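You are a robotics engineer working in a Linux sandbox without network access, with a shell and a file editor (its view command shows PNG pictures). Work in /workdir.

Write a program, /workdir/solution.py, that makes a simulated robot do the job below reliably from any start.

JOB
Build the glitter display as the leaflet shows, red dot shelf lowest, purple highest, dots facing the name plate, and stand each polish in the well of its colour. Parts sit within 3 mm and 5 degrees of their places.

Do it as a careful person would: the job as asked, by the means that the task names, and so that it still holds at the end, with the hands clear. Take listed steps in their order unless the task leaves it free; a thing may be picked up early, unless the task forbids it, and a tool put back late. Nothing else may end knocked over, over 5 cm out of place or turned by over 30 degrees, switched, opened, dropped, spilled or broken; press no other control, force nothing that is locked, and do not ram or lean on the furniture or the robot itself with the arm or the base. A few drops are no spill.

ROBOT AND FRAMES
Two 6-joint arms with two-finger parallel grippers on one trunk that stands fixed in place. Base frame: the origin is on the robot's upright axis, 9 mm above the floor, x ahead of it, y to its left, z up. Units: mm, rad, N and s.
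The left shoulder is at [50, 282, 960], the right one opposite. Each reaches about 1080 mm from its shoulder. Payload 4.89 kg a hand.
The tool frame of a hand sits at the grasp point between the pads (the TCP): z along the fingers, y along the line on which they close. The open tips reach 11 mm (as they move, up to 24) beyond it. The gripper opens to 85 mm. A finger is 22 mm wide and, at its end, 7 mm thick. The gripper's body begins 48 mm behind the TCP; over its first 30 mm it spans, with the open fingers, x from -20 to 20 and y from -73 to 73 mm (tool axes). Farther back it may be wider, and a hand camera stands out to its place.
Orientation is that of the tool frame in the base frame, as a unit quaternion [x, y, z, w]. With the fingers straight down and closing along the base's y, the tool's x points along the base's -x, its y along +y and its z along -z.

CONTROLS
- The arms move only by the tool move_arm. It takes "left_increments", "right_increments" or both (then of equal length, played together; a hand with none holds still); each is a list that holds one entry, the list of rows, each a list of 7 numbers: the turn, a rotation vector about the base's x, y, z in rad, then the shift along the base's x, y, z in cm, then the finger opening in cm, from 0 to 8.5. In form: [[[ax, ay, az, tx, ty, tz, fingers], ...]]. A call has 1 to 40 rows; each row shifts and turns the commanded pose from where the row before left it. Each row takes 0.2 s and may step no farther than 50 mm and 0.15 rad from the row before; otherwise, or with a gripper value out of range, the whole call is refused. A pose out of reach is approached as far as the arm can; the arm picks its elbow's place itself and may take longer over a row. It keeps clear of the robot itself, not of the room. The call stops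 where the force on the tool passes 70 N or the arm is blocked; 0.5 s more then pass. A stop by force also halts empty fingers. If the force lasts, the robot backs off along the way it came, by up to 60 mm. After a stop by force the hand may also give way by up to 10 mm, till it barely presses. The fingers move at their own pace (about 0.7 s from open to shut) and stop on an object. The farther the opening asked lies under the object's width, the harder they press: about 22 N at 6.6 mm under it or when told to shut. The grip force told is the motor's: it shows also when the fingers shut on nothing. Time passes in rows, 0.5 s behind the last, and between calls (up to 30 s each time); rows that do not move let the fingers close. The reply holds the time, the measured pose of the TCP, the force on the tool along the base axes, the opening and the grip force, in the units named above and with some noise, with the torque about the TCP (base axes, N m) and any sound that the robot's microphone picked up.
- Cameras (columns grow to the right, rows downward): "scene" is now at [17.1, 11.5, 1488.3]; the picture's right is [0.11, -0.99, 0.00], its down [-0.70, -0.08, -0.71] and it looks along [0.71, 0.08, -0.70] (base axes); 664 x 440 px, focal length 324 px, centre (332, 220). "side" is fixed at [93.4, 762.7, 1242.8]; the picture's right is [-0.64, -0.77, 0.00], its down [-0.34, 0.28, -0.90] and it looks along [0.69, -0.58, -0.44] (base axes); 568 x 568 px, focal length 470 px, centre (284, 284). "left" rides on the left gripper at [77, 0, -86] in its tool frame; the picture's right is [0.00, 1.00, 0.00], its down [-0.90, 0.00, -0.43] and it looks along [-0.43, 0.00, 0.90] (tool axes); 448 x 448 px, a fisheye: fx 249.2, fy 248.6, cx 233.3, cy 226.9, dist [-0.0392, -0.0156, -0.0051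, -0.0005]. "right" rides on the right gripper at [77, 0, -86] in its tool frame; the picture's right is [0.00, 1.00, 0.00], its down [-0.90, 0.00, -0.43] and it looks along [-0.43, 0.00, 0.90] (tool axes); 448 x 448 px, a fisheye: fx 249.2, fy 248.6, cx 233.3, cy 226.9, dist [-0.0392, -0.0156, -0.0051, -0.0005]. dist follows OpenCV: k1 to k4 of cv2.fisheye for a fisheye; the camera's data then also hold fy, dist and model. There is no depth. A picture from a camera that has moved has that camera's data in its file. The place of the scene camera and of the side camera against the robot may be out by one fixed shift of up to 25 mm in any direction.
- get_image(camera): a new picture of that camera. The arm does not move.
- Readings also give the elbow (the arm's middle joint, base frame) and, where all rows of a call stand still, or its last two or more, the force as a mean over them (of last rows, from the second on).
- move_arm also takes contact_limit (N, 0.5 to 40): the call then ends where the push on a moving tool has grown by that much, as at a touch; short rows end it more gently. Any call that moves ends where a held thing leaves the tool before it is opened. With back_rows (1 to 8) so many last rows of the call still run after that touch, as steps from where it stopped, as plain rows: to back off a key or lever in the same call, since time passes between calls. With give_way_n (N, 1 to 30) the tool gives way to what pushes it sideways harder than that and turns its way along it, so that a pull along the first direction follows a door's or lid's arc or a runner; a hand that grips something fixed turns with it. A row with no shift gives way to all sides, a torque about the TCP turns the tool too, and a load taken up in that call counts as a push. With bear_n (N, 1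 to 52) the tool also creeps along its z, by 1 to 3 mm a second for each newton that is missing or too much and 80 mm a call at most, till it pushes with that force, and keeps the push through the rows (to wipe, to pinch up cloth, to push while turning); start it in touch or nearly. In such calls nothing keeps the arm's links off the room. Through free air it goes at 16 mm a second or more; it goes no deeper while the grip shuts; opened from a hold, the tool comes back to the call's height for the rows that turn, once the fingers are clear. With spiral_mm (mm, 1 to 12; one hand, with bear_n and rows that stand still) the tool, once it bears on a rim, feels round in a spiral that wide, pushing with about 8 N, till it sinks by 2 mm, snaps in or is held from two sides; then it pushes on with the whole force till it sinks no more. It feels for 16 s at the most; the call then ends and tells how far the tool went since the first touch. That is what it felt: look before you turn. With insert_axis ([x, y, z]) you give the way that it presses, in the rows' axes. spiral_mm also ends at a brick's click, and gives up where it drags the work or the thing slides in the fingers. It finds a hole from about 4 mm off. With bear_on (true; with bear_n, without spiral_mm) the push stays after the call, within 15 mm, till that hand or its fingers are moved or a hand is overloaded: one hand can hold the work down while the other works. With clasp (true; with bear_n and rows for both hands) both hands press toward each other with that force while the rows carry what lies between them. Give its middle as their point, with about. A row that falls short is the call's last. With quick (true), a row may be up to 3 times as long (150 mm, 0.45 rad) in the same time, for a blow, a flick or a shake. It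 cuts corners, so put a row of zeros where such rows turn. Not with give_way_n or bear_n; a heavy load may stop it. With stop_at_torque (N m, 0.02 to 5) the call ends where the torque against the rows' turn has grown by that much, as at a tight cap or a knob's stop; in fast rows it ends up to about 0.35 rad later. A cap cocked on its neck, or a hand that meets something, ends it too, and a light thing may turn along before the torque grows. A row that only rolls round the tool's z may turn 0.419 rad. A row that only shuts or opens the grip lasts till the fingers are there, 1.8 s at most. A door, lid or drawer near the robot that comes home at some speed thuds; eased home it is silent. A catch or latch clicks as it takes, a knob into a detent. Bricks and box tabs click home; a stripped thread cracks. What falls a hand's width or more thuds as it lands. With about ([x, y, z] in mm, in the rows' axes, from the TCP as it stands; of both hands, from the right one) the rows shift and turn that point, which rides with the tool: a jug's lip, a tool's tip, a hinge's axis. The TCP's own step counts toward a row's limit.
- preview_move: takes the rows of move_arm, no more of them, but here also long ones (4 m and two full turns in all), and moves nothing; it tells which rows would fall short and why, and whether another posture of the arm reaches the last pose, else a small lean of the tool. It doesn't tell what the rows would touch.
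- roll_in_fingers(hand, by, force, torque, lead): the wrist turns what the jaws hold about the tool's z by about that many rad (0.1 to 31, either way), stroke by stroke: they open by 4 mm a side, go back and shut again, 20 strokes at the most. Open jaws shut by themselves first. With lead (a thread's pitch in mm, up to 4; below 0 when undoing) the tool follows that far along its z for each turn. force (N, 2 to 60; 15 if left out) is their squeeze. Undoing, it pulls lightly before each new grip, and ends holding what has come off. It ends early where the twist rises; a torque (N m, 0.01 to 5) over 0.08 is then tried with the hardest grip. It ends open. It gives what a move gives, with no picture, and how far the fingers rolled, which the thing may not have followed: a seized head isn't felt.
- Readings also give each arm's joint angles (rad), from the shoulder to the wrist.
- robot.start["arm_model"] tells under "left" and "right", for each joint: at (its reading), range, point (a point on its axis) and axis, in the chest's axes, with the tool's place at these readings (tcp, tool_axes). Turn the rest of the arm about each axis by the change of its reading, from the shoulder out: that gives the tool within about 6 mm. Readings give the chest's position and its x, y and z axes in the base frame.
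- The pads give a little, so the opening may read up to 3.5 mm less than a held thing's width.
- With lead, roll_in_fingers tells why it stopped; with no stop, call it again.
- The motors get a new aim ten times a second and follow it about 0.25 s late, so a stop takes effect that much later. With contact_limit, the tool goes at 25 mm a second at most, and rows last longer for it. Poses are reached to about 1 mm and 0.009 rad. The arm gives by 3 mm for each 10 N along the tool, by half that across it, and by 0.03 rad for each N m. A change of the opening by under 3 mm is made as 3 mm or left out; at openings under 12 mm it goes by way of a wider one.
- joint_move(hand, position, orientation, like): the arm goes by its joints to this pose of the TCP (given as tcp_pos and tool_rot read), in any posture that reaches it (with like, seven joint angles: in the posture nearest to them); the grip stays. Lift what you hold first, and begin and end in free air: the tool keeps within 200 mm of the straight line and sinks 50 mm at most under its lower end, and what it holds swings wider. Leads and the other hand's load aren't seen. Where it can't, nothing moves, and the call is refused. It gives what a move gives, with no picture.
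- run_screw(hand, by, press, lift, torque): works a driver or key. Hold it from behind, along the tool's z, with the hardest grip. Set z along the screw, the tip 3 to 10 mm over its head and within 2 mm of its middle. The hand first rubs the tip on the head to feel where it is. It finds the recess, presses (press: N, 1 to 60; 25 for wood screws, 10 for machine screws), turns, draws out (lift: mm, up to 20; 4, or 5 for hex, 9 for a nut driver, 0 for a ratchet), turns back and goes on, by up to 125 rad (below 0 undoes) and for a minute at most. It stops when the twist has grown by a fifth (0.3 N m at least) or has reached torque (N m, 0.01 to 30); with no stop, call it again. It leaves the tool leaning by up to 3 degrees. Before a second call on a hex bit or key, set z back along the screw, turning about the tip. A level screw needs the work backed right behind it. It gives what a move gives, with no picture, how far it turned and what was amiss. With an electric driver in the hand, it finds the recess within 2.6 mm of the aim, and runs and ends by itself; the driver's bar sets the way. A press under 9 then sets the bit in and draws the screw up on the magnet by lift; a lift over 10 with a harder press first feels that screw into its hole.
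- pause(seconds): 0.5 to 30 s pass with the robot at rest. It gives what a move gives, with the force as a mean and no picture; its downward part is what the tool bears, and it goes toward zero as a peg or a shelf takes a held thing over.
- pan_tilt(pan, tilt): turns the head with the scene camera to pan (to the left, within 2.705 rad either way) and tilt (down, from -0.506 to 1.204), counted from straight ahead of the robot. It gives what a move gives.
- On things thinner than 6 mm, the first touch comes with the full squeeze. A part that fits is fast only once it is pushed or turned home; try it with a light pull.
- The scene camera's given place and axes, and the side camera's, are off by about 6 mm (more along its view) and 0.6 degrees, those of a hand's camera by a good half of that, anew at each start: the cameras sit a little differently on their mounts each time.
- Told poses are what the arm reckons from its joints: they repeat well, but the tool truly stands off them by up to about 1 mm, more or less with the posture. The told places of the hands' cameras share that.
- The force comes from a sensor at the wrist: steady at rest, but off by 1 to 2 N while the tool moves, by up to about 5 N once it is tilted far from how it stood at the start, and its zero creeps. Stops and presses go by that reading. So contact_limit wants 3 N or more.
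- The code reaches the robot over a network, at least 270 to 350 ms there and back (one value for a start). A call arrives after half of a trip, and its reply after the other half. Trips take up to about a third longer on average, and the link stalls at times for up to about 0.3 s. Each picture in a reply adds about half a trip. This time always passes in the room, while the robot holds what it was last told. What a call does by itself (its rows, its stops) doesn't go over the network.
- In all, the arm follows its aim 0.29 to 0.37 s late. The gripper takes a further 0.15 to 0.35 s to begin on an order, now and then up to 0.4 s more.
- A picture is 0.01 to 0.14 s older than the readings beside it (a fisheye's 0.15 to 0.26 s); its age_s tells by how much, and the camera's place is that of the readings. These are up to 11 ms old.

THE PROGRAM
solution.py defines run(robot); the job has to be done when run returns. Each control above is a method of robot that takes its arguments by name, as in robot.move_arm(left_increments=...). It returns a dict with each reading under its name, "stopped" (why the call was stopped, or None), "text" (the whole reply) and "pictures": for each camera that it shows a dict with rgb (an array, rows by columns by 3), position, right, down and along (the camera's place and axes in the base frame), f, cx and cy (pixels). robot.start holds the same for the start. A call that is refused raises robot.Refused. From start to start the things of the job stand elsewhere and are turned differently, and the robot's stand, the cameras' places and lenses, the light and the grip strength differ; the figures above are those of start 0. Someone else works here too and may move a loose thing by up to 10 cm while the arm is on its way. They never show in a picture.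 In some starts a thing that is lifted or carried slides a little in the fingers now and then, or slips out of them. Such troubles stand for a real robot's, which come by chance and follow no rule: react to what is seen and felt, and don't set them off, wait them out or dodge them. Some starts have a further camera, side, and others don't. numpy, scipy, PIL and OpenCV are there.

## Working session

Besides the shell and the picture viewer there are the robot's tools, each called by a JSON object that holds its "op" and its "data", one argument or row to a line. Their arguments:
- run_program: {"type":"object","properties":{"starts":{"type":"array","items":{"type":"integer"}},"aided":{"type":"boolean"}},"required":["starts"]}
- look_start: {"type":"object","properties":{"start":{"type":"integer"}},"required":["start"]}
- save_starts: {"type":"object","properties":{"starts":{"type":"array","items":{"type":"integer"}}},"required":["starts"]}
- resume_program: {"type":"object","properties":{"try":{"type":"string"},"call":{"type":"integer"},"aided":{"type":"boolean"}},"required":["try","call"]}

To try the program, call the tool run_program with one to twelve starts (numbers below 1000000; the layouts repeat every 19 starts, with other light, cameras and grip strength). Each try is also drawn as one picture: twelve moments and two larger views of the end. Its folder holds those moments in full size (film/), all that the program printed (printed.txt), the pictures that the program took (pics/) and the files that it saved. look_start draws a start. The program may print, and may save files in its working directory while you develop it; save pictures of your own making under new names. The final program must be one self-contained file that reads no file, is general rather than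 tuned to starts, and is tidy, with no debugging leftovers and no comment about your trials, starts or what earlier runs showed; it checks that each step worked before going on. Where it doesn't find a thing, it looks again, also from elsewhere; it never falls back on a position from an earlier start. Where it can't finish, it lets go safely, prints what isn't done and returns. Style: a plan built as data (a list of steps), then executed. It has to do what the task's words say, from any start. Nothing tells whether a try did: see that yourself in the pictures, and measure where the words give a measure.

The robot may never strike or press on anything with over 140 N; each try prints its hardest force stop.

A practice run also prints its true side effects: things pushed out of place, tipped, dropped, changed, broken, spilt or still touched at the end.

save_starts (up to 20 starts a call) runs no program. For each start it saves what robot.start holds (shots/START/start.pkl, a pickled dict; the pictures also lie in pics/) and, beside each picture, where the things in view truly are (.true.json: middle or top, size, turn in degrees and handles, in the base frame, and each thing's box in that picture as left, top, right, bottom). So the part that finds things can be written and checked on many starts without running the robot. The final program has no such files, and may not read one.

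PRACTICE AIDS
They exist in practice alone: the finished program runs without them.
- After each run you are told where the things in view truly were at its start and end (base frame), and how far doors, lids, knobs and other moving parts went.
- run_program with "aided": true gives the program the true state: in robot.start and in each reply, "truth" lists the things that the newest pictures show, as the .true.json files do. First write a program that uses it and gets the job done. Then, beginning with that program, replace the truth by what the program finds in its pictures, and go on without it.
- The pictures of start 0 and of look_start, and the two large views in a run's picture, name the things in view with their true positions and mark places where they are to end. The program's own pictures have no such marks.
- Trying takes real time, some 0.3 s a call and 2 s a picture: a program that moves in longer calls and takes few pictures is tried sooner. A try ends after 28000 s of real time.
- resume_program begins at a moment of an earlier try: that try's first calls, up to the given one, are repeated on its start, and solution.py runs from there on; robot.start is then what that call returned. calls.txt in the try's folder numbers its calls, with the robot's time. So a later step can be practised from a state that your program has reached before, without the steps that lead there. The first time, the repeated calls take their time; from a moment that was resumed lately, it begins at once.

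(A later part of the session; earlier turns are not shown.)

```bash
cd /workdir && cat build.py && cat src/1_geometry.py src/2_shapes.py src/3_hand.py
```

```text
import glob,sys
src=''.join(open(f).read() for f in sorted(glob.glob('/workdir/src/[0-9]*.py'))).rstrip()+'\n'
clean=''.join(l for l in src.splitlines(True) if '#DBG' not in l)
dev=src+open('/workdir/tail.py').read()
open('/workdir/core.py','w').write(clean); open('/workdir/dev.py','w').write(dev)
if len(sys.argv)>1: open('/workdir/solution.py','w').write({'dev':dev,'final':clean,'drop':dev+open('/workdir/tail_drop.py').read()}[sys.argv[1]])
"""Builds the glitter display: cheeks, shelves, polishes and name plate, in the leaflet's order.

The parts are found in the pictures of the hand cameras by their colours and outlines. For each
step a grasp is chosen that suits both where the part stands and where it belongs; where there
is none, the part is first put down on a free spot and taken again. Units: mm, rad, N.
"""
from contextlib import suppress
from dataclasses import dataclass, field, replace
from itertools import islice, product

import cv2
import numpy as np
from scipy.spatial import Delaunay
from scipy.spatial.transform import Rotation

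# ---------------------------------------------------------------------------------------------
# Poses (4 x 4 matrices)
# ---------------------------------------------------------------------------------------------

X, Y, Z = np.eye(3)


def frame(position=(0, 0, 0), turn=(0, 0, 0)):
    pose = np.eye(4)
    pose[:3, :3] = Rotation.from_rotvec(turn).as_matrix()
    pose[:3, 3] = position
    return pose


def turn_of(pose):
    return Rotation.from_matrix(pose[:3, :3]).as_rotvec()


def lean_of(pose):
    return np.arccos(np.clip(pose[2, 2], -1, 1))


def shifted(poses, shift):
    poses = poses.copy()
    poses[..., :3, 3] += shift
    return poses


def nudged(pose, change, pivot):
    """The pose after a shift and a turn that are given in the frame of the pivot."""
    return pivot @ frame(change[:3], change[3:6]) @ inverse(pivot) @ pose


def apply(poses, points):
    """Points (n, 3) carried by one pose, or by each of several."""
    return points @ np.swapaxes(poses[..., :3, :3], -1, -2) + poses[..., None, :3, 3]


def local(pose, points):
    return (points - pose[:3, 3]) @ pose[:3, :3]


def norm(vectors):
    return np.sqrt(np.einsum("...i,...i", vectors, vectors))


def unit(vectors):
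    return vectors / (norm(vectors)[..., None] + 1e-9)


def ramp(values, zero, one):
    return np.clip((values - zero) / (one - zero), 0, 1)


def grid(xs, ys, zs):
    return np.stack(np.meshgrid(xs, ys, zs, indexing="ij"), -1).reshape(-1, 3).astype(float)


def circle(count):
    angles = np.arange(count) * 2 * np.pi / count
    return np.stack([np.cos(angles), np.sin(angles), 0 * angles], 1)


inverse = np.linalg.inv
DOWN, HALF_TURN = frame(turn=np.pi * Y), frame(turn=np.pi * Z)


# ---------------------------------------------------------------------------------------------
# The kit. Each shape has its origin in the middle of its foot and its front towards -y.
# ---------------------------------------------------------------------------------------------

ROWS = (("red", "silver", "navy"), ("gold", "green", "pink", "black"), ("purple", "orange", "teal"))
STEPS = ((-50, 22), (0, 50), (50, 78))
CHEEK_X, CHEEK_Y, PLATE_Y, SLOT_FLOOR = 113, 14.3, -82, 14
WELL_PITCH, WELL_RADIUS, WELL_FLOOR, WELL_RIM = 53.55, 18, 6.5, 14
UPRIGHT, ON_END = frame(), [frame(turn=side * np.pi / 2 * Y) for side in (-1, 1)]


def well_places(row):
    return (np.arange(len(row)) - (len(row) - 1) / 2) * WELL_PITCH


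def well_outline(x, eye):
    """The border of the coloured floor of a well: its own edge, or the rim that hides it."""
    ring = circle(24)
    for z, other in ((WELL_FLOOR, WELL_RIM), (WELL_RIM, WELL_FLOOR)):
        points = WELL_RADIUS * ring + (x, 0, z)
        crossing = eye + (points - eye) * (eye[2] - other) / (eye[2] - z)
        shows = norm(crossing - (x, 0, other)) < WELL_RADIUS
        yield points[shows], np.cross(Z, ring)[shows], ring[shows]


class Rod:
    """An upright cone about (x, y), from radius r0 at height z0 to r1 at z1."""

    def __init__(self, x, y, z0, z1, r0, r1, colour, free_ends):
        self.ends = np.array([(x, y, z0), (x, y, z1)], float)
        self.radii, self.colour, self.free_ends = (r0, r1), colour, free_ends

    def distance(self, points):
        (x, y, z0), (_, _, z1) = self.ends
        z = points[..., 2]
        across = np.hypot(points[..., 0] - x, points[..., 1] - y) - np.interp(z, (z0, z1), self.radii)
        along = np.maximum(z0 - z, z - z1)
        return np.where((across > 0) & (along > 0), np.hypot(across, along), np.maximum(across, along))

    def hides(self, eye, points):
        rays = eye - points
        nearest = np.sum((self.ends[0] - points)[:, :2] * rays[:, :2], 1) / (norm(rays[:, :2]) ** 2 + 1e-9)
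        low, high = np.sort((self.ends[:, 2, None] - points[:, 2]) / (rays[:, 2] + 1e-9), 0)
        way = np.clip(np.clip(nearest, low, high), 0, 1)
        return self.distance(points + way[:, None] * rays) < 0.01

    def outline(self, eye, up):
        toward = unit((eye - self.ends[0]) * (1, 1, 0))
        away = (eye - self.ends[0]) @ toward
        height, flare = self.ends[1, 2] - self.ends[0, 2], self.radii[1] - self.radii[0]
        graze = (self.radii[0] + flare * (eye[2] - self.ends[0, 2]) / height) / (away + 1e-9)
        if abs(graze) < 0.8:
            share = np.linspace(0.1, 0.9, int(height / 4))[:, None]
            for side in (-1, 1):
                out = graze * toward + side * np.sqrt(1 - graze ** 2) * np.cross(Z, toward)
                along = height * Z + flare * out
                yield self.ends[0] + self.radii[0] * out + share * along, along, out, self.colour
        for end in self.free_ends:
            ring = circle(int(8 + 1.5 * self.radii[end]))
            face = Z if end else -Z
            ring = ring[(ring @ toward > graze) != ((eye - self.ends[end]) @ face > 0)]
            yield self.ends[end] + self.radii[end] * ring, np.cross(Z, ring), ring + face, self.colour


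class Block:
    """A row of boxes of one width, each given as (from y, to y, height)."""

    def __init__(self, width, steps, colour):
        half = width / 2
        self.colour = colour
        self.boxes = [np.array([(-half, y0, 0), (half, y1, z)], float) for y0, y1, z in steps]
        tops = [(0, y, z) for y0, y1, z in steps for y in (y0, y1)]
        corners = np.array([(0, steps[0][0], 0), *tops, (0, steps[-1][1], 0)], float)
        following = np.roll(corners, -1, 0)
        faces = unit(np.cross(X, following - corners))
        self.edges = []
        for i, (a, b) in enumerate(zip(corners, following)):
            for start, end, other in ((a - half * X, b - half * X, -X), (a + half * X, b + half * X, X),
                                      (a - half * X, a + half * X, faces[i - 1])):
                along = unit(end - start)
                count = int(1.5 * np.sqrt(norm(end - start)))
                self.edges.append((np.linspace(start + 3 * along, end - 3 * along, count), along, faces[i], other))

    def distance(self, points):
        distances = []
        for low, high in self.boxes:
            beyond = np.maximum(low - points, points - high)
            inside = np.maximum(np.maximum(beyond[..., 0], beyond[..., 1]), beyond[..., 2])
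            distances.append(norm(np.maximum(beyond, 0)) + np.minimum(inside, 0))
        return np.min(distances, 0)

    def hides(self, eye, points):
        hidden = np.zeros(len(points), bool)
        for box in self.boxes:
            ways = (box[:, None] - points) / (eye - points + 1e-9)
            hidden |= np.maximum(ways.min(0).max(1), 0) < np.minimum(ways.max(0).min(1), 1)
        return hidden

    def outline(self, eye, up):
        for points, along, *faces in self.edges:
            lower, upper = sorted(faces, key=lambda face: face @ up)
            facing = [(eye - points[0]) @ face > 0 for face in (lower, upper)]
            # Of a white block, only the face that is lit from above looks white.
            if self.colour == "white" and upper @ up > 0.7 and facing[1]:
                yield points, along, lower + 0.1 * upper, "white"
            elif sum(facing) == 1:
                yield points, along, lower + upper, "no white" if self.colour == "white" else self.colour


@dataclass(eq=False)
class Shape:
    solids: list
    paints: list            # colour -> points that show it: for each rest, or one for all
    pinches: list           # (point between the pads, closing axis, width, cost)
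    rests: list             # the ways in which it can lie on the table, upright first
    symmetry: int = 1       # turns about z that look alike; 0 for a round thing
    hem: float = 11         # the fingers stay above this height
    play: float = 9         # they let go by opening so much wider than the part
    slack: float = 1.2      # it has gone home when the hand is so close to its reckoned height
    watched: bool = False   # whether a slide in the fingers can be told from the hand's camera
    wells: tuple = ()
    skin: np.ndarray = field(init=False)

    def __post_init__(self):
        skin = []
        for solid in self.solids:
            if isinstance(solid, Rod):
                skin += [end + radius * circle(8) for end, radius in zip(solid.ends, solid.radii)]
            else:
                skin += [grid(*(np.linspace(a, b, 2 + int((b - a) / 24)) for a, b in box.T)) for box in solid.boxes]
        self.skin = np.concatenate(skin)

    def distance(self, points):
        return np.min([solid.distance(points) for solid in self.solids], 0)

    def hides(self, eye, points):
        return np.any([solid.hides(eye, points) for solid in self.solids], 0)

    def level(self, pose):
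        """The height of its lowest point."""
        return apply(pose, self.skin)[:, 2].min()

    def set_down(self, pose, level):
        return shifted(pose, (level - self.level(pose)) * Z)

    def nearest_rest(self, pose):
        """The number of the rest that it is nearest to."""
        return np.argmax([rest[2, :3] @ pose[2, :3] for rest in self.rests])

    def paint_in(self, pose):
        return self.paints[self.nearest_rest(pose) % len(self.paints)]

    def levelled(self, pose):
        """The pose, tipped about the shape's middle into the nearest rest."""
        upward = [(turned @ self.rests[self.nearest_rest(turned)].T)[:3, 2] for turned in pose @ self.turns()]
        best = np.argmax(np.round(upward, 6) @ Z)
        turn = np.arccos(min(upward[best][2], 1)) * unit(np.cross(upward[best], Z))
        return nudged(pose @ self.turns()[best], np.r_[0, 0, 0, turn], frame(apply(pose, self.skin).mean(0)))

    def turns(self):
        """The turns about z after which it looks the same."""
        count = self.symmetry or 24
        return np.array([frame(turn=2 * np.pi * i / count * Z) for i in range(count)])

    def attitudes(self, rests, levels):
        """Poses in each of the rests and at each of the levels, turned all the ways that look different."""
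        return [self.set_down(frame(turn=np.radians(yaw) * Z) @ rest, level) for rest, level in product(rests, levels)
                for yaw in range(0, 360 // (self.symmetry or 90) if rest is UPRIGHT else 360, 4 if self.symmetry else 12)]

    def cocked(self):
        """Poses, from its seat, in which one end has stayed on the seat's rim."""
        halves = self.skin[:, :2].max(0)
        half, longest = halves.max(), (X, Y)[halves.argmax()]
        return [frame((3 - half) * way, 4 / half * np.cross(way, Z)) @ frame(half * way)
                for way in ((longest, -longest) if self.symmetry else circle(6))]

    def outline(self, eye, up):
        """Points of the outline seen from eye, with their tangents, outward directions and inner colours."""
        lines = [line for solid in self.solids for line in solid.outline(eye, up)]
        if eye[2] > 40:
            lines += [(*line, colour) for x, colour in zip(well_places(self.wells), self.wells)
                      for line in well_outline(x, eye)]
        points, tangents, outward = (np.concatenate([np.broadcast_to(line[i], line[0].shape) for line in lines])
                                     for i in range(3))
        colours = np.concatenate([np.full(len(line[0]), line[3]) for line in lines])
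        shows = ~self.hides(eye, points + 0.6 * outward) | np.isin(colours, self.wells)
        return points[shows], tangents[shows], outward[shows], colours[shows]


def plinth_shape():
    paint = {"wood": grid(np.linspace(-131, 131, 7), np.linspace(-96, 96, 5), [20]),
             "no wood": np.r_[grid([-146, 146], range(-90, 91, 45), [20]), grid(range(-120, 121, 60), [-111, 111], [20])]}
    walls = [((0, -95.2, 20), Y, 13.5, 0)] + [((x, 0, 20), X, 15.5, 1) for x in (-129.2, 129.2)]
    return Shape([Block(274, [(-102, 102, 22)], "wood")], [paint], walls, [UPRIGHT], hem=16, play=6)


def cheek_shape():
    solids = [Block(16, [(y - 25, y + 25, z) for y, z in STEPS], "wood")]
    solids += [Rod(0, y, z, z + 12.6, 4, 4, "peg", [1]) for y, z in STEPS]
    paint = {"wood": np.concatenate([grid([-4, 4], [y - 20, y + 20], [4, z - 4]) for y, z in STEPS]),
             "peg": np.array([(0, y, z + 8.0) for y, z in STEPS]),
             "no peg": np.concatenate([grid([0], [y - 14, y + 14], [z + 8]) for y, z in STEPS])}
    faces = [(-50, 11), (-12, 36), (10, 36), (38, 40), (38, 64), (50, 64), (63, 64)]
    pinches = [((0, y, z), X, 16, (y - 19) ** 2 / 3000) for y, z in faces]
    pinches += [((0, 50, 68), Y, 50, 2), ((0, -18, 25), Z, 50, 1), ((0, -68, 11), Z, 22, 5)]
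    return Shape(solids, [paint], pinches, [UPRIGHT, *ON_END], watched=True)


def shelf_shape(row):
    paint = {colour: 9 * circle(4) + (x, 0, 11) for x, colour in zip(well_places(row), row)}
    paint["wood"] = np.r_[grid([-122, -102, 102, 122], [-17, 17], [14]), grid(well_places(row[1:]), [-17, 17], [14])]
    paint["no wood"] = np.r_[grid(range(-120, 121, 80), [-33, 33], [14]), grid([-136, 136], [-12, 12], [14])]
    pinches = [((x, 0, 8), Y, 48, x ** 2 / 1200) for x in range(-60, 61, 15)]
    return Shape([Block(254, [(-24, 24, 16)], "wood")], [paint], pinches, [UPRIGHT], hem=2.5, wells=row, watched=True)


def plate_shape():
    along = np.linspace(-54, 54, 10)
    few = np.linspace(-54, 54, 5)
    top = {"white": grid(along, [-2, 2], [29]),
           "no white": np.r_[grid(few, [-14, 14], [29]), grid([-68, 68], [-2, 2], [29])]}
    ends = [{"white": grid([x], [-2, 2], [5, 12, 18, 25]),
             "no white": np.r_[grid([x], [-14, 14], [5, 15, 25]), grid([x], [0], [-8, 38])]} for x in (59, -59)]
    face = {"white": grid(along, [6], [4, 9]), "letters": grid(np.linspace(-40, 40, 9), [6], [20]),
            "no white": np.r_[grid(few, [6], [-8, 38]), grid([-68, 68], [6], [8, 22])]}
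    pinches = [((x, 0, 22), Y, 12, x ** 2 / 2500) for x in (-50, -42, -26.75, 0, 26.75, 42, 50)]
    pinches += [((x, 0, 15), Z, 30, 0) for x in (-30, 0, 30)]
    rests = [UPRIGHT, *ON_END, frame(turn=np.pi / 2 * X)]
    return Shape([Block(120, [(-6, 6, 30)], "white")], [top, *ends, face], pinches, rests, symmetry=2, hem=16, play=4)


def polish_shape(colour):
    solids = [Rod(0, 0, 7, 41, 15.6, 14.2, colour, [0]), Rod(0, 0, 42.5, 76.5, 9, 8.6, "black", [0, 1])]
    paint = {"cap": np.r_[5 * circle(3) + 56 * Z, -5 * circle(3) + 69 * Z],
             colour: np.r_[11 * circle(6) + 12 * Z, 11 * circle(6) + 26 * Z]}
    pinches = [((0, 0, 63), Y, 18.5, 0), ((0, 0, 20), Y, 32, 3), ((0, 0, 38.5), Z, 77, 5)]
    shape = Shape(solids, [paint], pinches, [UPRIGHT, frame(turn=1.62 * Y)], symmetry=0, hem=48, slack=5)
    shape.skin = np.r_[shape.skin, 17 * circle(8)]
    return shape


@dataclass(eq=False)
class Part:
    name: str
    shape: Shape
    seat: np.ndarray = None     # where it belongs, in the plinth's frame
    pose: np.ndarray = None     # where it was seen last
    found: bool = False         # whether it is known to be there still
    built: bool = False         # whether it is in its seat

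    @property
    def kind(self):
        return self.name.split()[-1]

    def distance(self, points):
        return self.shape.distance(local(self.pose, points))

    def distance_to(self, other):
        return min(a.distance(apply(b.pose, b.shape.skin)).min() for a, b in ((self, other), (other, self)))

    def hides(self, eye, points):
        return self.shape.hides(local(self.pose, eye), local(self.pose, points))


# ---------------------------------------------------------------------------------------------
# The hand, in the tool frame
# ---------------------------------------------------------------------------------------------

# Straight edges of one half of the open gripper, with the background to one side of each.
GRIPPER_EDGES = np.array([
    (-10.85, -42.78, 5.00, -10.90, -42.78, -22.00), (6.00, -42.61, 10.13, -6.01, -42.67, 10.26),
    (10.70, -48.60, 7.72, 10.62, -44.38, 7.54), (17.02, -28.82, -68.82, 17.02, -38.43, -57.54),
    (10.18, -13.01, -49.22, 10.17, -8.61, -49.21), (10.25, -5.39, -49.92, 10.06, -2.09, -50.71),
    (11.82, -71.85, -58.98, 11.78, -73.98, -43.11), (-11.94, -61.62, -46.02, -11.80, -59.19, -64.02),
    (7.25, -66.39, -33.94, 7.17, -62.07, -32.28), (7.74, -36.89, -73.99, 7.70, -33.47, -69.22),
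    (6.91, -56.18, -21.71, 7.02, -56.06, -4.09)]).reshape(-1, 2, 3)
WIDE, EMPTY = 85, 6     # the widest opening, and one at which the fingers hold nothing


def fingertip(opening):
    """How far the fingertips reach beyond the TCP."""
    return np.sqrt(57.5 ** 2 - (opening / 2 - 5.7) ** 2) - 33


def hand_balls(opening):
    """Centres and radii of balls that fill the fingers, the gripper, its camera and the wrist."""
    y, tip = opening / 2, fingertip(opening)
    knuckle, heel = np.array([0, y + 7.5, tip - 44.5]), np.array([0, y + 25.5, tip - 51])
    crank = np.array([0, 56 + 0.07 * opening, -63 - 0.28 * opening])
    finger = [(grid([-7.5, 0, 7.5], [y + 3.8], tip - np.array([3.6, 12, 23, 34])), 3.8),
              (grid([-2, 2], [y + 6.8], tip - np.array([17, 26, 35])), 6.8),
              (np.linspace(heel, crank, 4)[1:] + 4 * Y, 11),
              (grid([0], [10], [-58]), 12), (grid([0], [22], [-76]), 20)]
    finger += [(np.linspace(heel, crank, 4) + x * X, 7) for x in (-6, 6)]
    finger += [(np.linspace(knuckle, (0, 14, -75), 4) + x * X, 6.5) for x in (-12, 12)]
    groups = finger + [(centres * (1, -1, 1), radius) for centres, radius in finger]
    groups += [(grid([0], [0], [-108]), 36), (grid([0], [0], [-135, -170, -205, -242, -265]), 43),
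               (grid([50], [0], [-112]), 15), (grid([78], [0], [-97]), 26)]
    return (np.concatenate([centres for centres, _ in groups]),
            np.concatenate([np.full(len(centres), radius) for centres, radius in groups]))
```

```bash
cd /workdir && cat src/4_vision.py
```

```text
# ---------------------------------------------------------------------------------------------
# Seeing
# ---------------------------------------------------------------------------------------------

# Directions in the plane of log(red / green) and log(blue / green), in degrees.
HUES = {"red": -1, "pink": 30, "purple": 58, "navy": 100, "teal": 179, "green": -143, "gold": -78, "orange": -41}
FLAT = np.array([30, 30, 0.7, 1e-4, 1e-4, 0.3])     # how free a fit is in each of the six directions
FREE = np.array([30, 30, 30, 0.3, 0.3, 0.3])
SNUG = np.array([0.3, 0.3, 0.2, 1e-4, 1e-4, 0.003])
IN_HAND = np.array([1.5, 0.7, 1.5, 0.005, 0.04, 0.01])


def camera_pose(picture):
    pose = frame(picture["position"])
    pose[:3, :3] = Rotation.from_matrix(np.c_[picture["right"], picture["down"], picture["along"]]).as_matrix()
    return pose


def sample(image, pixels, mode=cv2.INTER_LINEAR):
    maps = np.float32(pixels if pixels.ndim == 3 else pixels[None])
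    values = cv2.remap(image, maps, None, mode)
    return values if pixels.ndim == 3 else values[0]


class View:
    """One picture of a hand's fisheye camera, with the table's white divided out."""

    def __init__(self, picture, tool, mount, opening):
        self.tool, self.camera = tool, tool @ mount
        self.centre = np.array([picture["cx"], picture["cy"]])
        self.focal = np.array([picture["f"], picture["fy"]])
        self.bend = [*picture["dist"][::-1], 1]
        rgb = cv2.GaussianBlur(np.float32(picture["rgb"]), (0, 0), 0.7)
        least = rgb.min(2)
        self.rgb = rgb / np.median(rgb[least >= np.percentile(least, 88)], 0)
        self.maps = {}
        self.clear = np.zeros(least.shape, np.uint8)
        cv2.circle(self.clear, self.centre.astype(int), int(0.98 * picture["f"]), 1, -1)
        centres, radii = hand_balls(opening)
        for centre, radius in zip(apply(tool, centres[:-2]), radii):
            size = picture["f"] * np.arcsin(min(1, radius / norm(centre - self.eye)))
            cv2.circle(self.clear, self.project(centre).astype(int), int(size + 4), 0, -1)
        self.clear = cv2.morphologyEx(self.clear, cv2.MORPH_OPEN, np.ones((13, 13), np.uint8))
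        self.clear[[0, 1, 2, -3, -2, -1]] = self.clear[:, [0, 1, 2, -3, -2, -1]] = 0

    @property
    def eye(self):
        return self.camera[:3, 3]

    def project(self, points):
        seen = local(self.camera, points)
        aside = norm(seen[..., :2]) + 1e-9
        angle = np.minimum(np.arctan2(aside, seen[..., 2]), 1.35)
        return self.centre + self.focal * seen[..., :2] * (angle * np.polyval(self.bend, angle ** 2) / aside)[..., None]

    def shows(self, pixels):
        return sample(self.clear, pixels, cv2.INTER_NEAREST) > 0

    def likeness(self, colour, pixels):
        """How much each of the pixels looks like the colour, from 0 to 1."""
        if colour.startswith("no "):
            return 1 - self.likeness(colour[3:], pixels)
        if colour not in self.maps:
            self.maps[colour] = np.uint8(255 * self.rate(colour))
        return sample(self.maps[colour], pixels) / np.float32(255)

    def rate(self, colour):
        red, green, blue = np.log(self.rgb + 0.05).transpose(2, 0, 1)
        chroma, hue = np.hypot(red - green, blue - green), np.degrees(np.arctan2(blue - green, red - green))
        bright = self.rgb.max(2)

        def near(angle, width):
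            return ramp(np.abs((hue - angle + 180) % 360 - 180), width + 9, width)

        if colour in ("black", "cap"):
            return ramp(bright, 0.45 if colour == "black" else 0.32, 0.18) * ramp(chroma, 0.36, 0.22)
        if colour == "wood":
            return near(-42, 20) * ramp(chroma, 0.1, 0.25) * ramp(chroma, 1.25, 1.0) * ramp(self.rgb[..., 2], 0.75, 0.55)
        if colour == "peg":
            stands_out = self.rgb[..., 1] / (cv2.erode(self.rgb[..., 1], np.ones((19, 19), np.uint8)) + 0.02)
            return near(-60, 8) * ramp(chroma, 0.12, 0.24) * ramp(chroma, 0.8, 0.62) * ramp(stands_out, 1.3, 1.8)
        if colour == "groove":
            filled = cv2.morphologyEx(red, cv2.MORPH_CLOSE, np.ones((7, 7), np.uint8))
            return ramp(filled - red, 0.05, 0.4)
        if colour == "letters":
            return cv2.dilate(ramp(red + blue - 2 * green, 0.02, 0.08) * ramp(green, -0.9, -0.6), np.ones((5, 5), np.uint8))
        if colour == "silver":
            return ramp(chroma, 0.25, 0.15) * ramp(bright, 0.25, 0.4) * (0.3 + 0.7 * ramp(blue - green, 0.005, 0.035))
        table = ramp(chroma, 0.13, 0.07) * ramp(bright, 0.35, 0.5)
        if colour == "table":
            return table
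        if colour == "white":
            light = self.rgb[..., 0]
            around = cv2.blur(light * table, (61, 61)) / (cv2.blur(table, (61, 61)) + 1e-3)
            return table * ramp(light / (around + 1e-3), 1.02, 1.14)
        vivid = ramp(chroma + bright, 1.3, 1.6) if colour == "orange" else ramp(chroma, 0.3, 0.6)
        return near(HUES[colour], 10) * vivid

    def find_edges(self, pixels, normals, colours, reach):
        """For each pixel, the offset along its normal to the likeliest edge, and that edge's strength."""
        offsets = np.arange(-reach - 2, reach + 2.1, 0.5)
        lines = pixels[:, None] + offsets[:, None] * normals[:, None]
        rgb = sample(self.rgb, lines, cv2.INTER_CUBIC)
        slope = norm(rgb[:, 4:-2] - rgb[:, 2:-4])
        strength = slope / (norm(rgb[:, 3:-3]) + 0.25)
        for colour in set(colours):
            chosen = colours == colour
            likeness = self.likeness(colour, lines[chosen])
            inside, outside = likeness[:, :-6], likeness[:, 6:]
            strength[chosen] *= 0.15 + 0.35 * inside + 0.5 * np.maximum(inside - outside, 0)
        strength[np.isin(colours, ("white", "no white"))] *= 3
        peaks = (slope[:, 1:-1] >= slope[:, :-2]) & (slope[:, 1:-1] > slope[:, 2:])
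        strength = np.where(peaks, strength[:, 1:-1], 0)
        best = np.argmax(strength / (1 + (offsets[4:-4] / reach) ** 2), 1)
        rows = np.arange(len(best))
        before, at, after = (slope[rows, best + i] for i in range(3))
        between = np.clip(0.25 * (before - after) / (before - 2 * at + after - 1e-9), -0.25, 0.25)
        return offsets[best + 4] + between, ramp(strength[rows, best], 0.015, 0.12)

    def image_normals(self, points, tangents):
        """Pixels, unit normals there, and how the pixel moves along its normal when the point moves."""
        pixels = self.project(points)
        change = np.stack([self.project(points + 0.01 * axis) - pixels for axis in (X, Y, Z)], -1) / 0.01
        normals = unit(np.einsum("nij,nj->ni", change, tangents))[:, ::-1] * (1, -1)
        return pixels, normals, np.einsum("ni,nij->nj", normals, change)

    def unhidden(self, points, parts):
        free = self.shows(self.project(points))
        for part in parts:
            free &= ~part.hides(self.eye, points)
        return free

    def outline(self, group, others):
        """The visible outline of a group of parts, and what share of it is visible."""
        lines = []
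        for index, part in enumerate(group):
            points, tangents, outward, colours = part.shape.outline(local(part.pose, self.eye), part.pose[2, :3])
            turn = part.pose[:3, :3].T
            lines.append((apply(part.pose, points), tangents @ turn, outward @ turn, colours, np.full(len(points), index)))
        points, tangents, outward, colours, owners = map(np.concatenate, zip(*lines))
        bare = np.all([(owners == i) | ~part.hides(self.eye, points + outward) for i, part in enumerate(group)], 0)
        shows = bare & self.unhidden(points + outward, others)
        return points[shows], tangents[shows], outward[shows], colours[shows], shows.sum() / max(bare.sum(), 1)


def calibrate(pictures, mount):
    """The camera's true pose on the hand, from the outline of the open gripper."""
    blend = dict(pictures[0], rgb=np.percentile([picture["rgb"] for picture in pictures], 75, axis=0))
    view = View(blend, frame(), mount, WIDE)
    edges = np.r_[GRIPPER_EDGES, (GRIPPER_EDGES * (1, -1, 1))[:, ::-1]]
    points = np.concatenate([np.linspace(a, b, 8) for a, b in edges])
    tangents = np.repeat(edges[:, 1] - edges[:, 0], 8, 0)
    shifts = grid(*[np.arange(-12, 12.1, 1)] * 3)
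    pixels, light = view.project(points - shifts[:, None]), np.log(view.rgb.mean(2) + 0.06)
    normals = view.image_normals(points, tangents)[1]
    contrast = sample(light, pixels + 4 * normals) - sample(light, pixels - 4 * normals)
    view.camera = shifted(view.camera, shifts[np.argmax(contrast.mean(1))])
    for reach in (6, 5, 4, 3, 2, 2):
        pixels, normals, pull = view.image_normals(points, tangents)
        miss, strength = view.find_edges(pixels, normals, np.full(len(points), "black"), reach)
        weight = np.sqrt(strength / (1 + (16 * miss / reach ** 2) ** 2))
        rows = -np.c_[pull, np.cross(points - view.eye, pull)]
        view.camera = nudged(view.camera, np.linalg.lstsq(rows * weight[:, None], miss * weight)[0], frame(view.eye))
    return view.camera


@dataclass
class Fit:
    pose: np.ndarray
    seen: float = 0         # share of the outline that lies in view
    edges: float = 0        # share of that which is borne out by the pictures
    paint: float = 0        # how well the colours agree

    @property
    def score(self):
        return self.edges * self.paint


def fit_pose(group, views, others=(), freedom=FLAT, pivot=None, reaches=(7, 5, 3, 2, 2)):
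    """Moves a group of parts as one until its outline lies on the edges in the pictures; fits its first part."""
    pose, total = group[0].pose, np.zeros(7)
    pivot = frame(pose[:3, 3]) if pivot is None else pivot
    stiffness = np.r_[freedom, 0.4] ** -2.0     # the seventh unknown is a swelling of the outline, in pixels
    for reach in reaches:
        found, shares = [], []
        moved = [replace(part, pose=pose @ inverse(group[0].pose) @ part.pose) for part in group]
        for view in views:
            points, tangents, outward, colours, share = view.outline(moved, others)
            shares.append(share)
            if len(points) >= 6:
                pixels, normals, pull = view.image_normals(points, tangents)
                side = np.sign(np.sum(pull * outward, 1))[:, None]
                miss, strength = view.find_edges(pixels, normals * side, colours, reach)
                pull = pull * side @ pivot[:3, :3]
                found.append(np.c_[pull, np.cross(local(pivot, points), pull), np.ones(len(miss)), miss, strength])
        if not found:
            return Fit(group[0].pose)
        found = np.concatenate(found)
        rows, miss, strength = found[:, :7], found[:, 7], found[:, 8]
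        weighted = rows * (strength / (1 + (10 * miss / reach ** 2) ** 2))[:, None] / 0.6 ** 2
        change = np.linalg.solve(weighted.T @ rows + np.diag(stiffness), weighted.T @ miss - stiffness * total)
        total += change
        pose = nudged(pose, change, pivot)
    borne_out = np.mean((np.abs(miss - rows @ change) < 1) & (strength > 0.05))
    paints = [paint_score(part, views, [*others, *(member for member in moved if member is not part)]) for part in moved]
    return Fit(pose, max(shares), borne_out, np.mean([paint for paint in paints if paint is not None] or [0]))


def paint_score(part, views, others):
    """How well the part's colours agree, if any are in view; one that shows only in a few points counts for little."""
    scores, weights = [], []
    for colour, points in part.shape.paint_in(part.pose).items():
        points, values = apply(part.pose, points), []
        for view in views:
            behind = points + 300 * unit(points - view.eye)
            shows = view.unhidden(behind, [part, *others]) if colour.startswith("no ") else view.unhidden(points, others)
            if colour == "white":
                shows &= unit(view.eye - points)[:, 2] > 0.45
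            values += list(view.likeness(colour, view.project(points))[shows])
        if values:
            scores.append(np.log(np.mean(values) + 1e-3))
            weights.append(min(len(values) / len(points), 1) ** 2)
    return np.exp(np.average(scores, weights=weights)) if scores else None


class Chart:
    """What several views show of a stretch of the table, as maps from above."""
    CELL = 3

    def __init__(self, views, low, high):
        self.views, self.low = views, np.array(low, float)
        xs, ys = (np.arange(a, b, self.CELL) for a, b in zip(low, high))
        self.points = grid(xs, ys, [0]).reshape(len(xs), len(ys), 3)
        self.layers = {}

    def samples(self, colour, z):
        for view in self.views:
            pixels = view.project(self.points + z * Z)
            steep = (view.eye[2] - z) / norm(self.points + z * Z - view.eye)
            yield view.likeness(colour, pixels), view.shows(pixels) * steep ** 4

    def layer(self, colour, z):
        if (colour, z) not in self.layers:
            values, weights = np.swapaxes(list(self.samples(colour, z)), 0, 1)
            self.layers[colour, z] = np.float32(np.sum(values * weights, 0) / (weights.sum(0) + 1e-6))
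        return self.layers[colour, z]

    def disagreement(self, colour, z):
        mean = self.layer(colour, z)
        return sum(np.sum((values - mean) ** 2 * weights) for values, weights in self.samples(colour, z))

    def match(self, shape, pose):
        """How well the colours agree with the shape in this pose, when it is put at each cell."""
        score = 1
        for colour, points in shape.paint_in(pose).items():
            total = 0
            for x, y, z in apply(pose, points):
                layer = self.layer(colour, 2 * round(z / 2))
                slide = np.array([[1, 0, -y / self.CELL], [0, 1, -x / self.CELL]])
                total = total + cv2.warpAffine(layer, slide, layer.shape[::-1], flags=cv2.INTER_NEAREST)
            score = score * total / len(points)
        return score ** (1 / len(shape.paint_in(pose)))

    def candidates(self, shape, attitudes, count):
        """The poses that agree best with the colours, well apart from each other."""
        found = []
        for pose in attitudes:
            score = cv2.GaussianBlur(self.match(shape, pose), (3, 3), 0)
            for _ in range(3):
                _, best, _, cell = cv2.minMaxLoc(score)
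                found.append((best, shifted(pose, self.points[cell[::-1]])))
                cv2.circle(score, cell, 7, 0, -1)
        chosen = []
        for score, pose in sorted(found, key=lambda entry: -entry[0]):
            if score > 0.2 and len(chosen) < count and all(gap(shape, pose, other) > 20 for other in chosen):
                chosen.append(pose)
        return chosen


def gap(shape, pose, other):
    """The farthest that any point of the shape lies apart in the two poses."""
    points = shape.skin if shape.symmetry else shape.skin * Z
    return norm(apply(pose, points) - apply(other, points)).max()
```

```bash
cd /workdir && cat src/5_scene.py src/6_arm.py
```

```text
# ---------------------------------------------------------------------------------------------
# What stands where
# ---------------------------------------------------------------------------------------------

# The least score of a fit by which a part is recognised, and by which it is taken to be still in its place.
SURE = {"plinth": 0.5, "cheek": 0.5, "shelf": 0.6, "plate": 0.55, "polish": 0.33}
LIKELY = {"plinth": 0.28, "cheek": 0.3, "shelf": 0.33, "plate": 0.28, "polish": 0.11}


class Trouble(Exception):
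    """Something did not go as planned."""
    weight = 1      # how many of a step's tries it uses up


class Impasse(Trouble):
    """A trouble that another try is not likely to cure."""
    weight = 4


def slot_marks(pose, views):
    """How clearly the slots show where they would be in a plinth at this pose."""
    cuts = [grid([x], PLATE_Y + np.linspace(-9, 9, 13), [20]) for x in range(-50, 51, 20)]
    cuts += [grid(x + np.linspace(-11, 11, 13), [y], [20]) for x in (-CHEEK_X, CHEEK_X) for y in (72, 78, 84)]
    lines = [(view, view.project(apply(pose, np.array(cuts)))) for view in views]
    return sum((view.likeness("groove", pixels) * view.shows(pixels)).max(1).sum() for view, pixels in lines)


def letter_marks(pose, views):
    """How clearly the lettering shows where it would be on a name plate at this pose."""
    total = 0
    for view in views:
        facing = unit(local(pose, view.eye))[1]
        pixels = view.project(apply(pose, grid(np.linspace(-40, 40, 17), [6 * np.sign(facing)], [21, 24])))
        total += facing ** 2 * np.mean(view.likeness("letters", pixels) * view.shows(pixels))
    return total


class Scene:
    def __init__(self, parts):
        self.plinth = Part("plinth", plinth_shape())
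        self.parts = [self.plinth, *parts]
        self.table = None       # its height
        self.ground = None      # the part of it that the kit was spread over

    def others(self, *excluded):
        return [part for part in self.parts if part.found and part not in excluded]

    def obstacles(self, load):
        """What to keep clear of: a missing part may still be where it was."""
        return [part for part in self.parts if part.pose is not None and part is not load]

    def loose(self):
        return [part for part in self.others(self.plinth) if not part.built]

    def missing(self):
        return [part for part in self.parts if not part.found and not part.built]

    def group(self, part):
        """The part with all that is built into it."""
        return [part] + [other for other in self.parts if part is self.plinth and other.built]

    def place_of(self, part):
        return self.plinth.pose @ part.seat

    def built_before(self, part):
        """The parts that are yet to be built in before this one, as they will stand."""
        return [replace(earlier, pose=self.place_of(earlier))
                for earlier in self.parts[1:self.parts.index(part)] if not earlier.built]

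    def put(self, part, pose):
        for member in self.group(part):
            member.pose, member.found = pose if member is part else pose @ member.seat, True

    def build_in(self, part):
        part.pose, part.found, part.built = self.place_of(part), True, True

    def lose(self, part):
        part.built = False
        for member in self.group(part):
            member.found = False

    def stands(self, part):
        return lean_of(part.pose) < 0.02 and abs(part.pose[2, 3] - self.table) < 1

    def on_table(self, points):
        return self.ground.find_simplex(points[..., :2]) >= 0

    def near_edge(self, poses):
        """What share of the surroundings of each pose is not known to be table."""
        return 1 - self.on_table(poses[..., None, :3, 3] + 90 * circle(16)).mean(-1)

    def mark_ground(self):
        self.ground = Delaunay(np.concatenate([apply(part.pose, part.shape.skin)[:, :2] for part in self.others()]))

    # Fitting a part to the pictures

    def fit(self, part, guess, views, **options):
        """Fits the part, with all that is built into it, in the four views that show it best."""
        skin = apply(guess, part.shape.skin)
        views = sorted(views, key=lambda view: norm(view.eye - guess[:3, 3]) - 1000 * view.shows(view.project(skin)).mean())
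        group = self.group(part)
        placed = [replace(member, pose=guess if member is part else guess @ member.seat) for member in group]
        return fit_pose(placed, views[:4], self.others(*group), **options)

    def level_fit(self, part, guess, views):
        """A fit that keeps the guess's height and lean. The plate's ends are faint, so it is tried along its length."""
        shifts = range(-15, 16, 5) if part.kind == "plate" and abs(guess[2, 0]) < 0.5 else [0]
        fits = {shift: self.fit(part, guess @ frame(shift * X), views) for shift in shifts}
        best = fits[max(shifts, key=lambda shift: fits[shift].score - 0.003 * abs(shift))]
        return replace(best, pose=part.shape.set_down(best.pose, part.shape.level(guess)))

    def table_fit(self, part, guess, views):
        """The fit of the part as it rests on the table in the way nearest to the guess."""
        return self.level_fit(part, part.shape.set_down(part.shape.levelled(guess), self.table), views)

    def snug_fit(self, part, pose, views):
        return self.fit(part, pose, views, freedom=SNUG, reaches=(3, 2, 2))

    # Finding parts

    def find_table(self, views):
        """Finds the table's height by that of the plinth."""
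        chart, shape = Chart(views, (640, -350), (1100, 450)), self.plinth.shape
        level = min(range(660, 860, 10), key=lambda z: chart.disagreement("wood", z)) - 15
        fits = [self.fit(self.plinth, guess, views, freedom=FLAT + (0, 0, 20, 0, 0, 0))
                for guess in chart.candidates(shape, shape.attitudes([UPRIGHT], [level]), 4)]
        best = max(fits, key=lambda fit: fit.score, default=Fit(None))
        if best.score > SURE["plinth"]:
            self.table = best.pose[2, 3]

    def identify(self, views, low, high, fallen):
        """Looks for the missing parts in a stretch of the table: standing on it and, if they may have fallen, anyhow."""
        chart = Chart(views, low, high)
        for likely, caution in [(self.standing, 1.3), (self.anyhow, 1)] if fallen else [(self.standing, 1)]:
            for part in self.missing():
                fits = [fit for fit in likely(part, chart) if fit.seen > 0.5 and self.has_room(part, fit.pose)]
                best = max(fits, key=lambda fit: fit.score * min(fit.seen, 0.7) ** 0.5, default=Fit(None))
                if fits and (fallen or best.score < 1.2 * SURE[part.kind]): note('ident', part, best, shifted(frame(), best.pose[:3, 3] * (1, 1, 0) + self.table * Z))  #DBG
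                if best.score > caution * min(SURE[member.kind] for member in self.group(part)):
                    self.accept(part, best.pose, views)

    def standing(self, part, chart):
        """Likely fits of a part that stands on the table."""
        attitudes = part.shape.attitudes([UPRIGHT], [self.table])
        if part is self.plinth and part.pose is not None:
            attitudes = [pose for pose in attitudes if pose[:3, 0] @ part.pose[:3, 0] > 0.7]
        guesses = chart.candidates(part.shape, attitudes, 6)
        if part.pose is not None and self.stands(part):
            guesses.append(part.pose)
        fits = sorted((self.fit(part, guess, chart.views) for guess in guesses), key=lambda fit: -fit.score)
        return [self.table_fit(part, fit.pose, chart.views) for fit in fits if self.has_room(part, fit.pose)]

    def anyhow(self, part, chart):
        """Likely fits of a part that lies on the table, leans on other parts or sits in its seat."""
        if part is self.plinth or not self.plinth.found:
            return self.standing(part, chart)
        shape, views = part.shape, chart.views
        guesses = [chart.candidates(shape, shape.attitudes(shape.rests, self.table + np.array(levels)), 10)
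                   for levels in ([0], range(8, 33, 8), range(40, 113, 8))]
        lying = [self.fit(part, guess, views) for guess in guesses[0]]
        leaning = [self.fit(part, guess, views, freedom=FREE) for guess in [self.place_of(part), *sum(guesses, [])]]
        lying, leaning = (sorted(fits, key=lambda fit: -fit.score)[:5] for fits in (lying, leaning))
        fits = [self.table_fit(part, fit.pose, views) for fit in lying + leaning]
        for fit in (self.fit(part, rough.pose, views, freedom=FREE) for rough in leaning):
            if self.is_propped(replace(part, pose=fit.pose)):
                fits.append(replace(fit, edges=0.9 * fit.edges))    # a freer fit has to do better
        return fits + [self.snug_fit(part, self.place_of(part), views)]

    def is_propped(self, part):
        """Whether it touches another part, and does not sink into the table."""
        return part.shape.level(part.pose) > self.table - 5 and min(map(part.distance_to, self.obstacles(part))) < 10

    def has_room(self, part, pose):
        core = apply(pose, np.array([pinch[0] for pinch in part.shape.pinches], float))
        return all(other.distance(core).min() > -2 for other in self.others(*self.group(part)))

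    def accept(self, part, pose, views):
        """Notes where a part has been found; its marks tell the ways round that its outline does not."""
        if part is self.plinth and part.pose is None:
            pose = max(pose, pose @ HALF_TURN, key=lambda way: slot_marks(way, views))
        if part.kind == "plate" and lean_of(pose) > 1:
            pose = max(pose, pose @ shifted(DOWN, 30 * Z), key=lambda way: letter_marks(way, views))
        seats = self.place_of(part) @ part.shape.turns() if part is not self.plinth and self.plinth.found else []
        if any(gap(part.shape, pose, seat) < part.shape.slack + 2.5 for seat in seats):
            self.build_in(part)
        else:
            self.put(part, pose)

    # Checking on parts

    def measure(self, part, views):
        """Measures a part's place anew; it is missing if the last of the views does not show it there."""
        fit = self.level_fit(part, part.pose, views)
        note('cmp', part, fit)  #DBG
        if len(views) > 1: note('last', part, self.fit(part, fit.pose, views[-1:]), fit.pose)  #DBG
        if self.fit(part, fit.pose, views[-1:]).score < LIKELY[part.kind]:
            self.lose(part)
            raise Trouble(f"the {part.name} is not where it was")
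        self.put(part, fit.pose)

    def review(self, parts, views):
        """Marks those of the loose parts as missing that the views should show, but do not."""
        for part in parts:
            steep = [view for view in views if unit(view.eye - part.pose[:3, 3])[2] > 0.72]
            if steep:
                fit = self.level_fit(part, part.pose, steep)
                if fit.seen > 0.7 and (fit.score < LIKELY[part.kind] or gap(part.shape, part.pose, fit.pose) > 7):
                    note('LOST', part, fit)  #DBG
                    self.lose(part)

    def check_seats(self, parts, views):
        """Marks those of the built parts as missing that are not in their seats, or are cocked in them."""
        for part in parts:
            seated = self.snug_fit(part, part.pose, views)
            cocked = max(self.snug_fit(part, part.pose @ pose, views).edges for pose in part.shape.cocked())
            note('seated', part, seated); note('cocked', part, f'{cocked:.2f}')  #DBG
            if seated.score < LIKELY[part.kind] or cocked > seated.edges + 0.05:
                note('UNSEATED', part, f'{seated.score:.2f} {seated.edges:.2f} {cocked:.2f}')  #DBG
                self.lose(part)


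# ---------------------------------------------------------------------------------------------
# The arms
# ---------------------------------------------------------------------------------------------

UPPER_ARM, FOREARM, SIDESTEP, WRIST_LINK, HAND_LENGTH = 425, 392, 134, 100, 242
STRETCH_LIMIT, ROLL_LIMIT = 813, 2.95


def line(start, end, step=45):
    """Poses that lead straight from start to end, one for each row of a move."""
    turn, shift = turn_of(end @ inverse(start)), end[:3, 3] - start[:3, 3]
    count = int(np.ceil(max(norm(shift) / step, norm(turn) / 0.14, 1)))
    return [frame(start[:3, 3] + share * shift, share * turn) @ frame(turn=turn_of(start))
            for share in np.arange(1, count + 1) / count]


class Arm:
    def __init__(self, robot, name):
        self.robot, self.name = robot, name
        self.root = np.add(robot.start["arm_model"][name]["point"][0], robot.start["chest position"])
        self.side = np.sign(self.root[1])
        self.home = shifted(DOWN, self.root + (420, 60 * self.side, 90))
        self.read(robot.start)
        self.aim, self.asked = self.tool, WIDE
        self.mount = self.told_mount = inverse(self.tool) @ camera_pose(robot.start["pictures"][name])
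        self.load = self.held = None    # the part in the hand, and its pose in the tool frame
        self.origin = None              # where that part was taken from

    def read(self, reply):
        self.tool = frame(reply[f"{self.name}_tcp_pos"], Rotation.from_quat(reply[f"{self.name}_tool_rot"]).as_rotvec())
        self.opening = reply[f"{self.name}_opening"]

    def is_out(self):
        return norm((self.aim - self.home)[:3, 3]) > 10

    def wrist(self, poses):
        """For tool poses: the wrist's centre, the elbow's axis, the wrist link and the forearm's end from the root."""
        centre = poses[..., :3, 3] - HAND_LENGTH * poses[..., :3, 2]
        x, y, _ = np.moveaxis(centre - self.root, -1, 0)
        heading = np.arctan2(y, x) + self.side * np.arcsin(np.minimum(SIDESTEP / np.hypot(x, y), 1))
        hinge = np.stack([-np.sin(heading), np.cos(heading), 0 * heading], -1)
        link = unit(np.cross(poses[..., :3, 2], hinge))
        return centre, hinge, link, centre - WRIST_LINK * link + self.side * SIDESTEP * hinge - self.root

    def stretch(self, poses):
        return norm(self.wrist(poses)[3])

    def roll(self, poses):
        link = self.wrist(poses)[2]
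        return np.arctan2(np.sum(poses[..., :3, 1] * link, -1), -np.sum(poses[..., :3, 0] * link, -1))

    def link_balls(self, poses):
        """Centres of balls along the wrist and the forearm, for each tool pose."""
        centre, hinge, link, end = self.wrist(poses)
        span = np.minimum(norm(end), STRETCH_LIMIT)[:, None]
        angle = np.arccos(np.clip((span ** 2 + FOREARM ** 2 - UPPER_ARM ** 2) / (2 * span * FOREARM), -1, 1))
        to_elbow = np.sin(angle) * np.cross(unit(end), hinge) - np.cos(angle) * unit(end)
        balls = [centre - way * link for way in (-15, 50, 115)]
        balls += [self.root + end - self.side * way * hinge for way in (-20, 70, 150)]
        return np.stack(balls + [self.root + end + way * to_elbow for way in (60, 120, 180, 240)], 1)

    def sweep(self, start, end):
        """Poses from start to end that keep the arm within its reach and the last joint within its range."""
        rolls = self.roll(np.array([start, end]))
        count = 2 + int(max(norm(end[:3, 3] - start[:3, 3]) / 30,
                            (norm(end[:3, 2] - start[:3, 2]) + abs(rolls[1] - rolls[0])) / 0.13))
        poses = np.linspace(start, end, count)
        poses[:, :3, 2] = unit(poses[:, :3, 2])
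        return self.rolled(self.drawn_in(poses), np.linspace(*rolls, count)[:, None])

    def rolled(self, poses, rolls):
        """The poses, turned about the tool's z to these angles of the last joint."""
        poses, link = poses.copy(), self.wrist(poses)[2]
        poses[..., :3, 0] = -np.cos(rolls) * link - np.sin(rolls) * np.cross(poses[..., :3, 2], link)
        poses[..., :3, 1] = np.cross(poses[..., :3, 2], poses[..., :3, 0])
        return poses

    def drawn_in(self, poses):
        """The poses, moved level towards the shoulder as far as is needed to reach them."""
        end = self.wrist(poses)[3]
        level = end * (1, 1, 0)
        excess = norm(level) - np.sqrt(STRETCH_LIMIT ** 2 - end[..., 2] ** 2)
        return shifted(poses, -unit(level) * np.maximum(excess, 0)[..., None])

    def send(self, poses, **options):
        rows = [[*turn_of(b @ inverse(a)).tolist(), *((b - a)[:3, 3] / 10).tolist(), self.asked / 10]
                for a, b in zip([self.aim, *poses], poses)]
        try:
            reply = self.robot.move_arm(**{f"{self.name}_increments": [rows]}, **options)
        except self.robot.Refused as refusal:
            raise Trouble(f"a move was refused: {refusal}") from refusal
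        self.read(reply)
        self.aim = self.tool if reply["stopped"] or "bear_n" in options else poses[-1]
        if self.load and "left the tool" in (reply["stopped"] or ""):
            self.read(self.robot.pause(seconds=1))
        if self.load and self.opening < EMPTY:
            raise Trouble("it slipped out of the fingers")
        return reply["stopped"]

    def follow(self, way, settle=0):
        """Moves through free air along the poses."""
        poses = [pose for a, b in zip([self.aim, *way], way) for pose in line(a, b)] + [way[-1]] * settle
        for first in range(0, len(poses), 40):
            stopped = self.send(poses[first:first + 40])
            if stopped:
                raise Trouble(f"the {self.name} arm stopped: {stopped}")
        self.aim = self.tool
        if norm(self.tool[:3, 3] - way[-1][:3, 3]) > 8:
            raise Trouble(f"the {self.name} arm fell short")

    def feel(self, way, force):
        """Moves slowly along the poses, and very slowly to the last, until it meets something."""
        poses = [pose for a, b in zip([self.aim, *way], way) for pose in line(a, b, 3 if b is way[-1] else 10)]
        return any(self.send(poses[first:first + 40], contact_limit=force) for first in range(0, len(poses), 40))

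    def grip(self, opening):
        self.asked = opening
        self.send([self.aim])

    def picture(self):
        return self.robot.get_image(camera=self.name)["pictures"][self.name]

    def view(self, picture):
        return View(picture, camera_pose(picture) @ inverse(self.told_mount), self.mount, min(self.opening, WIDE))

    def look(self):
        return self.view(self.picture())
```

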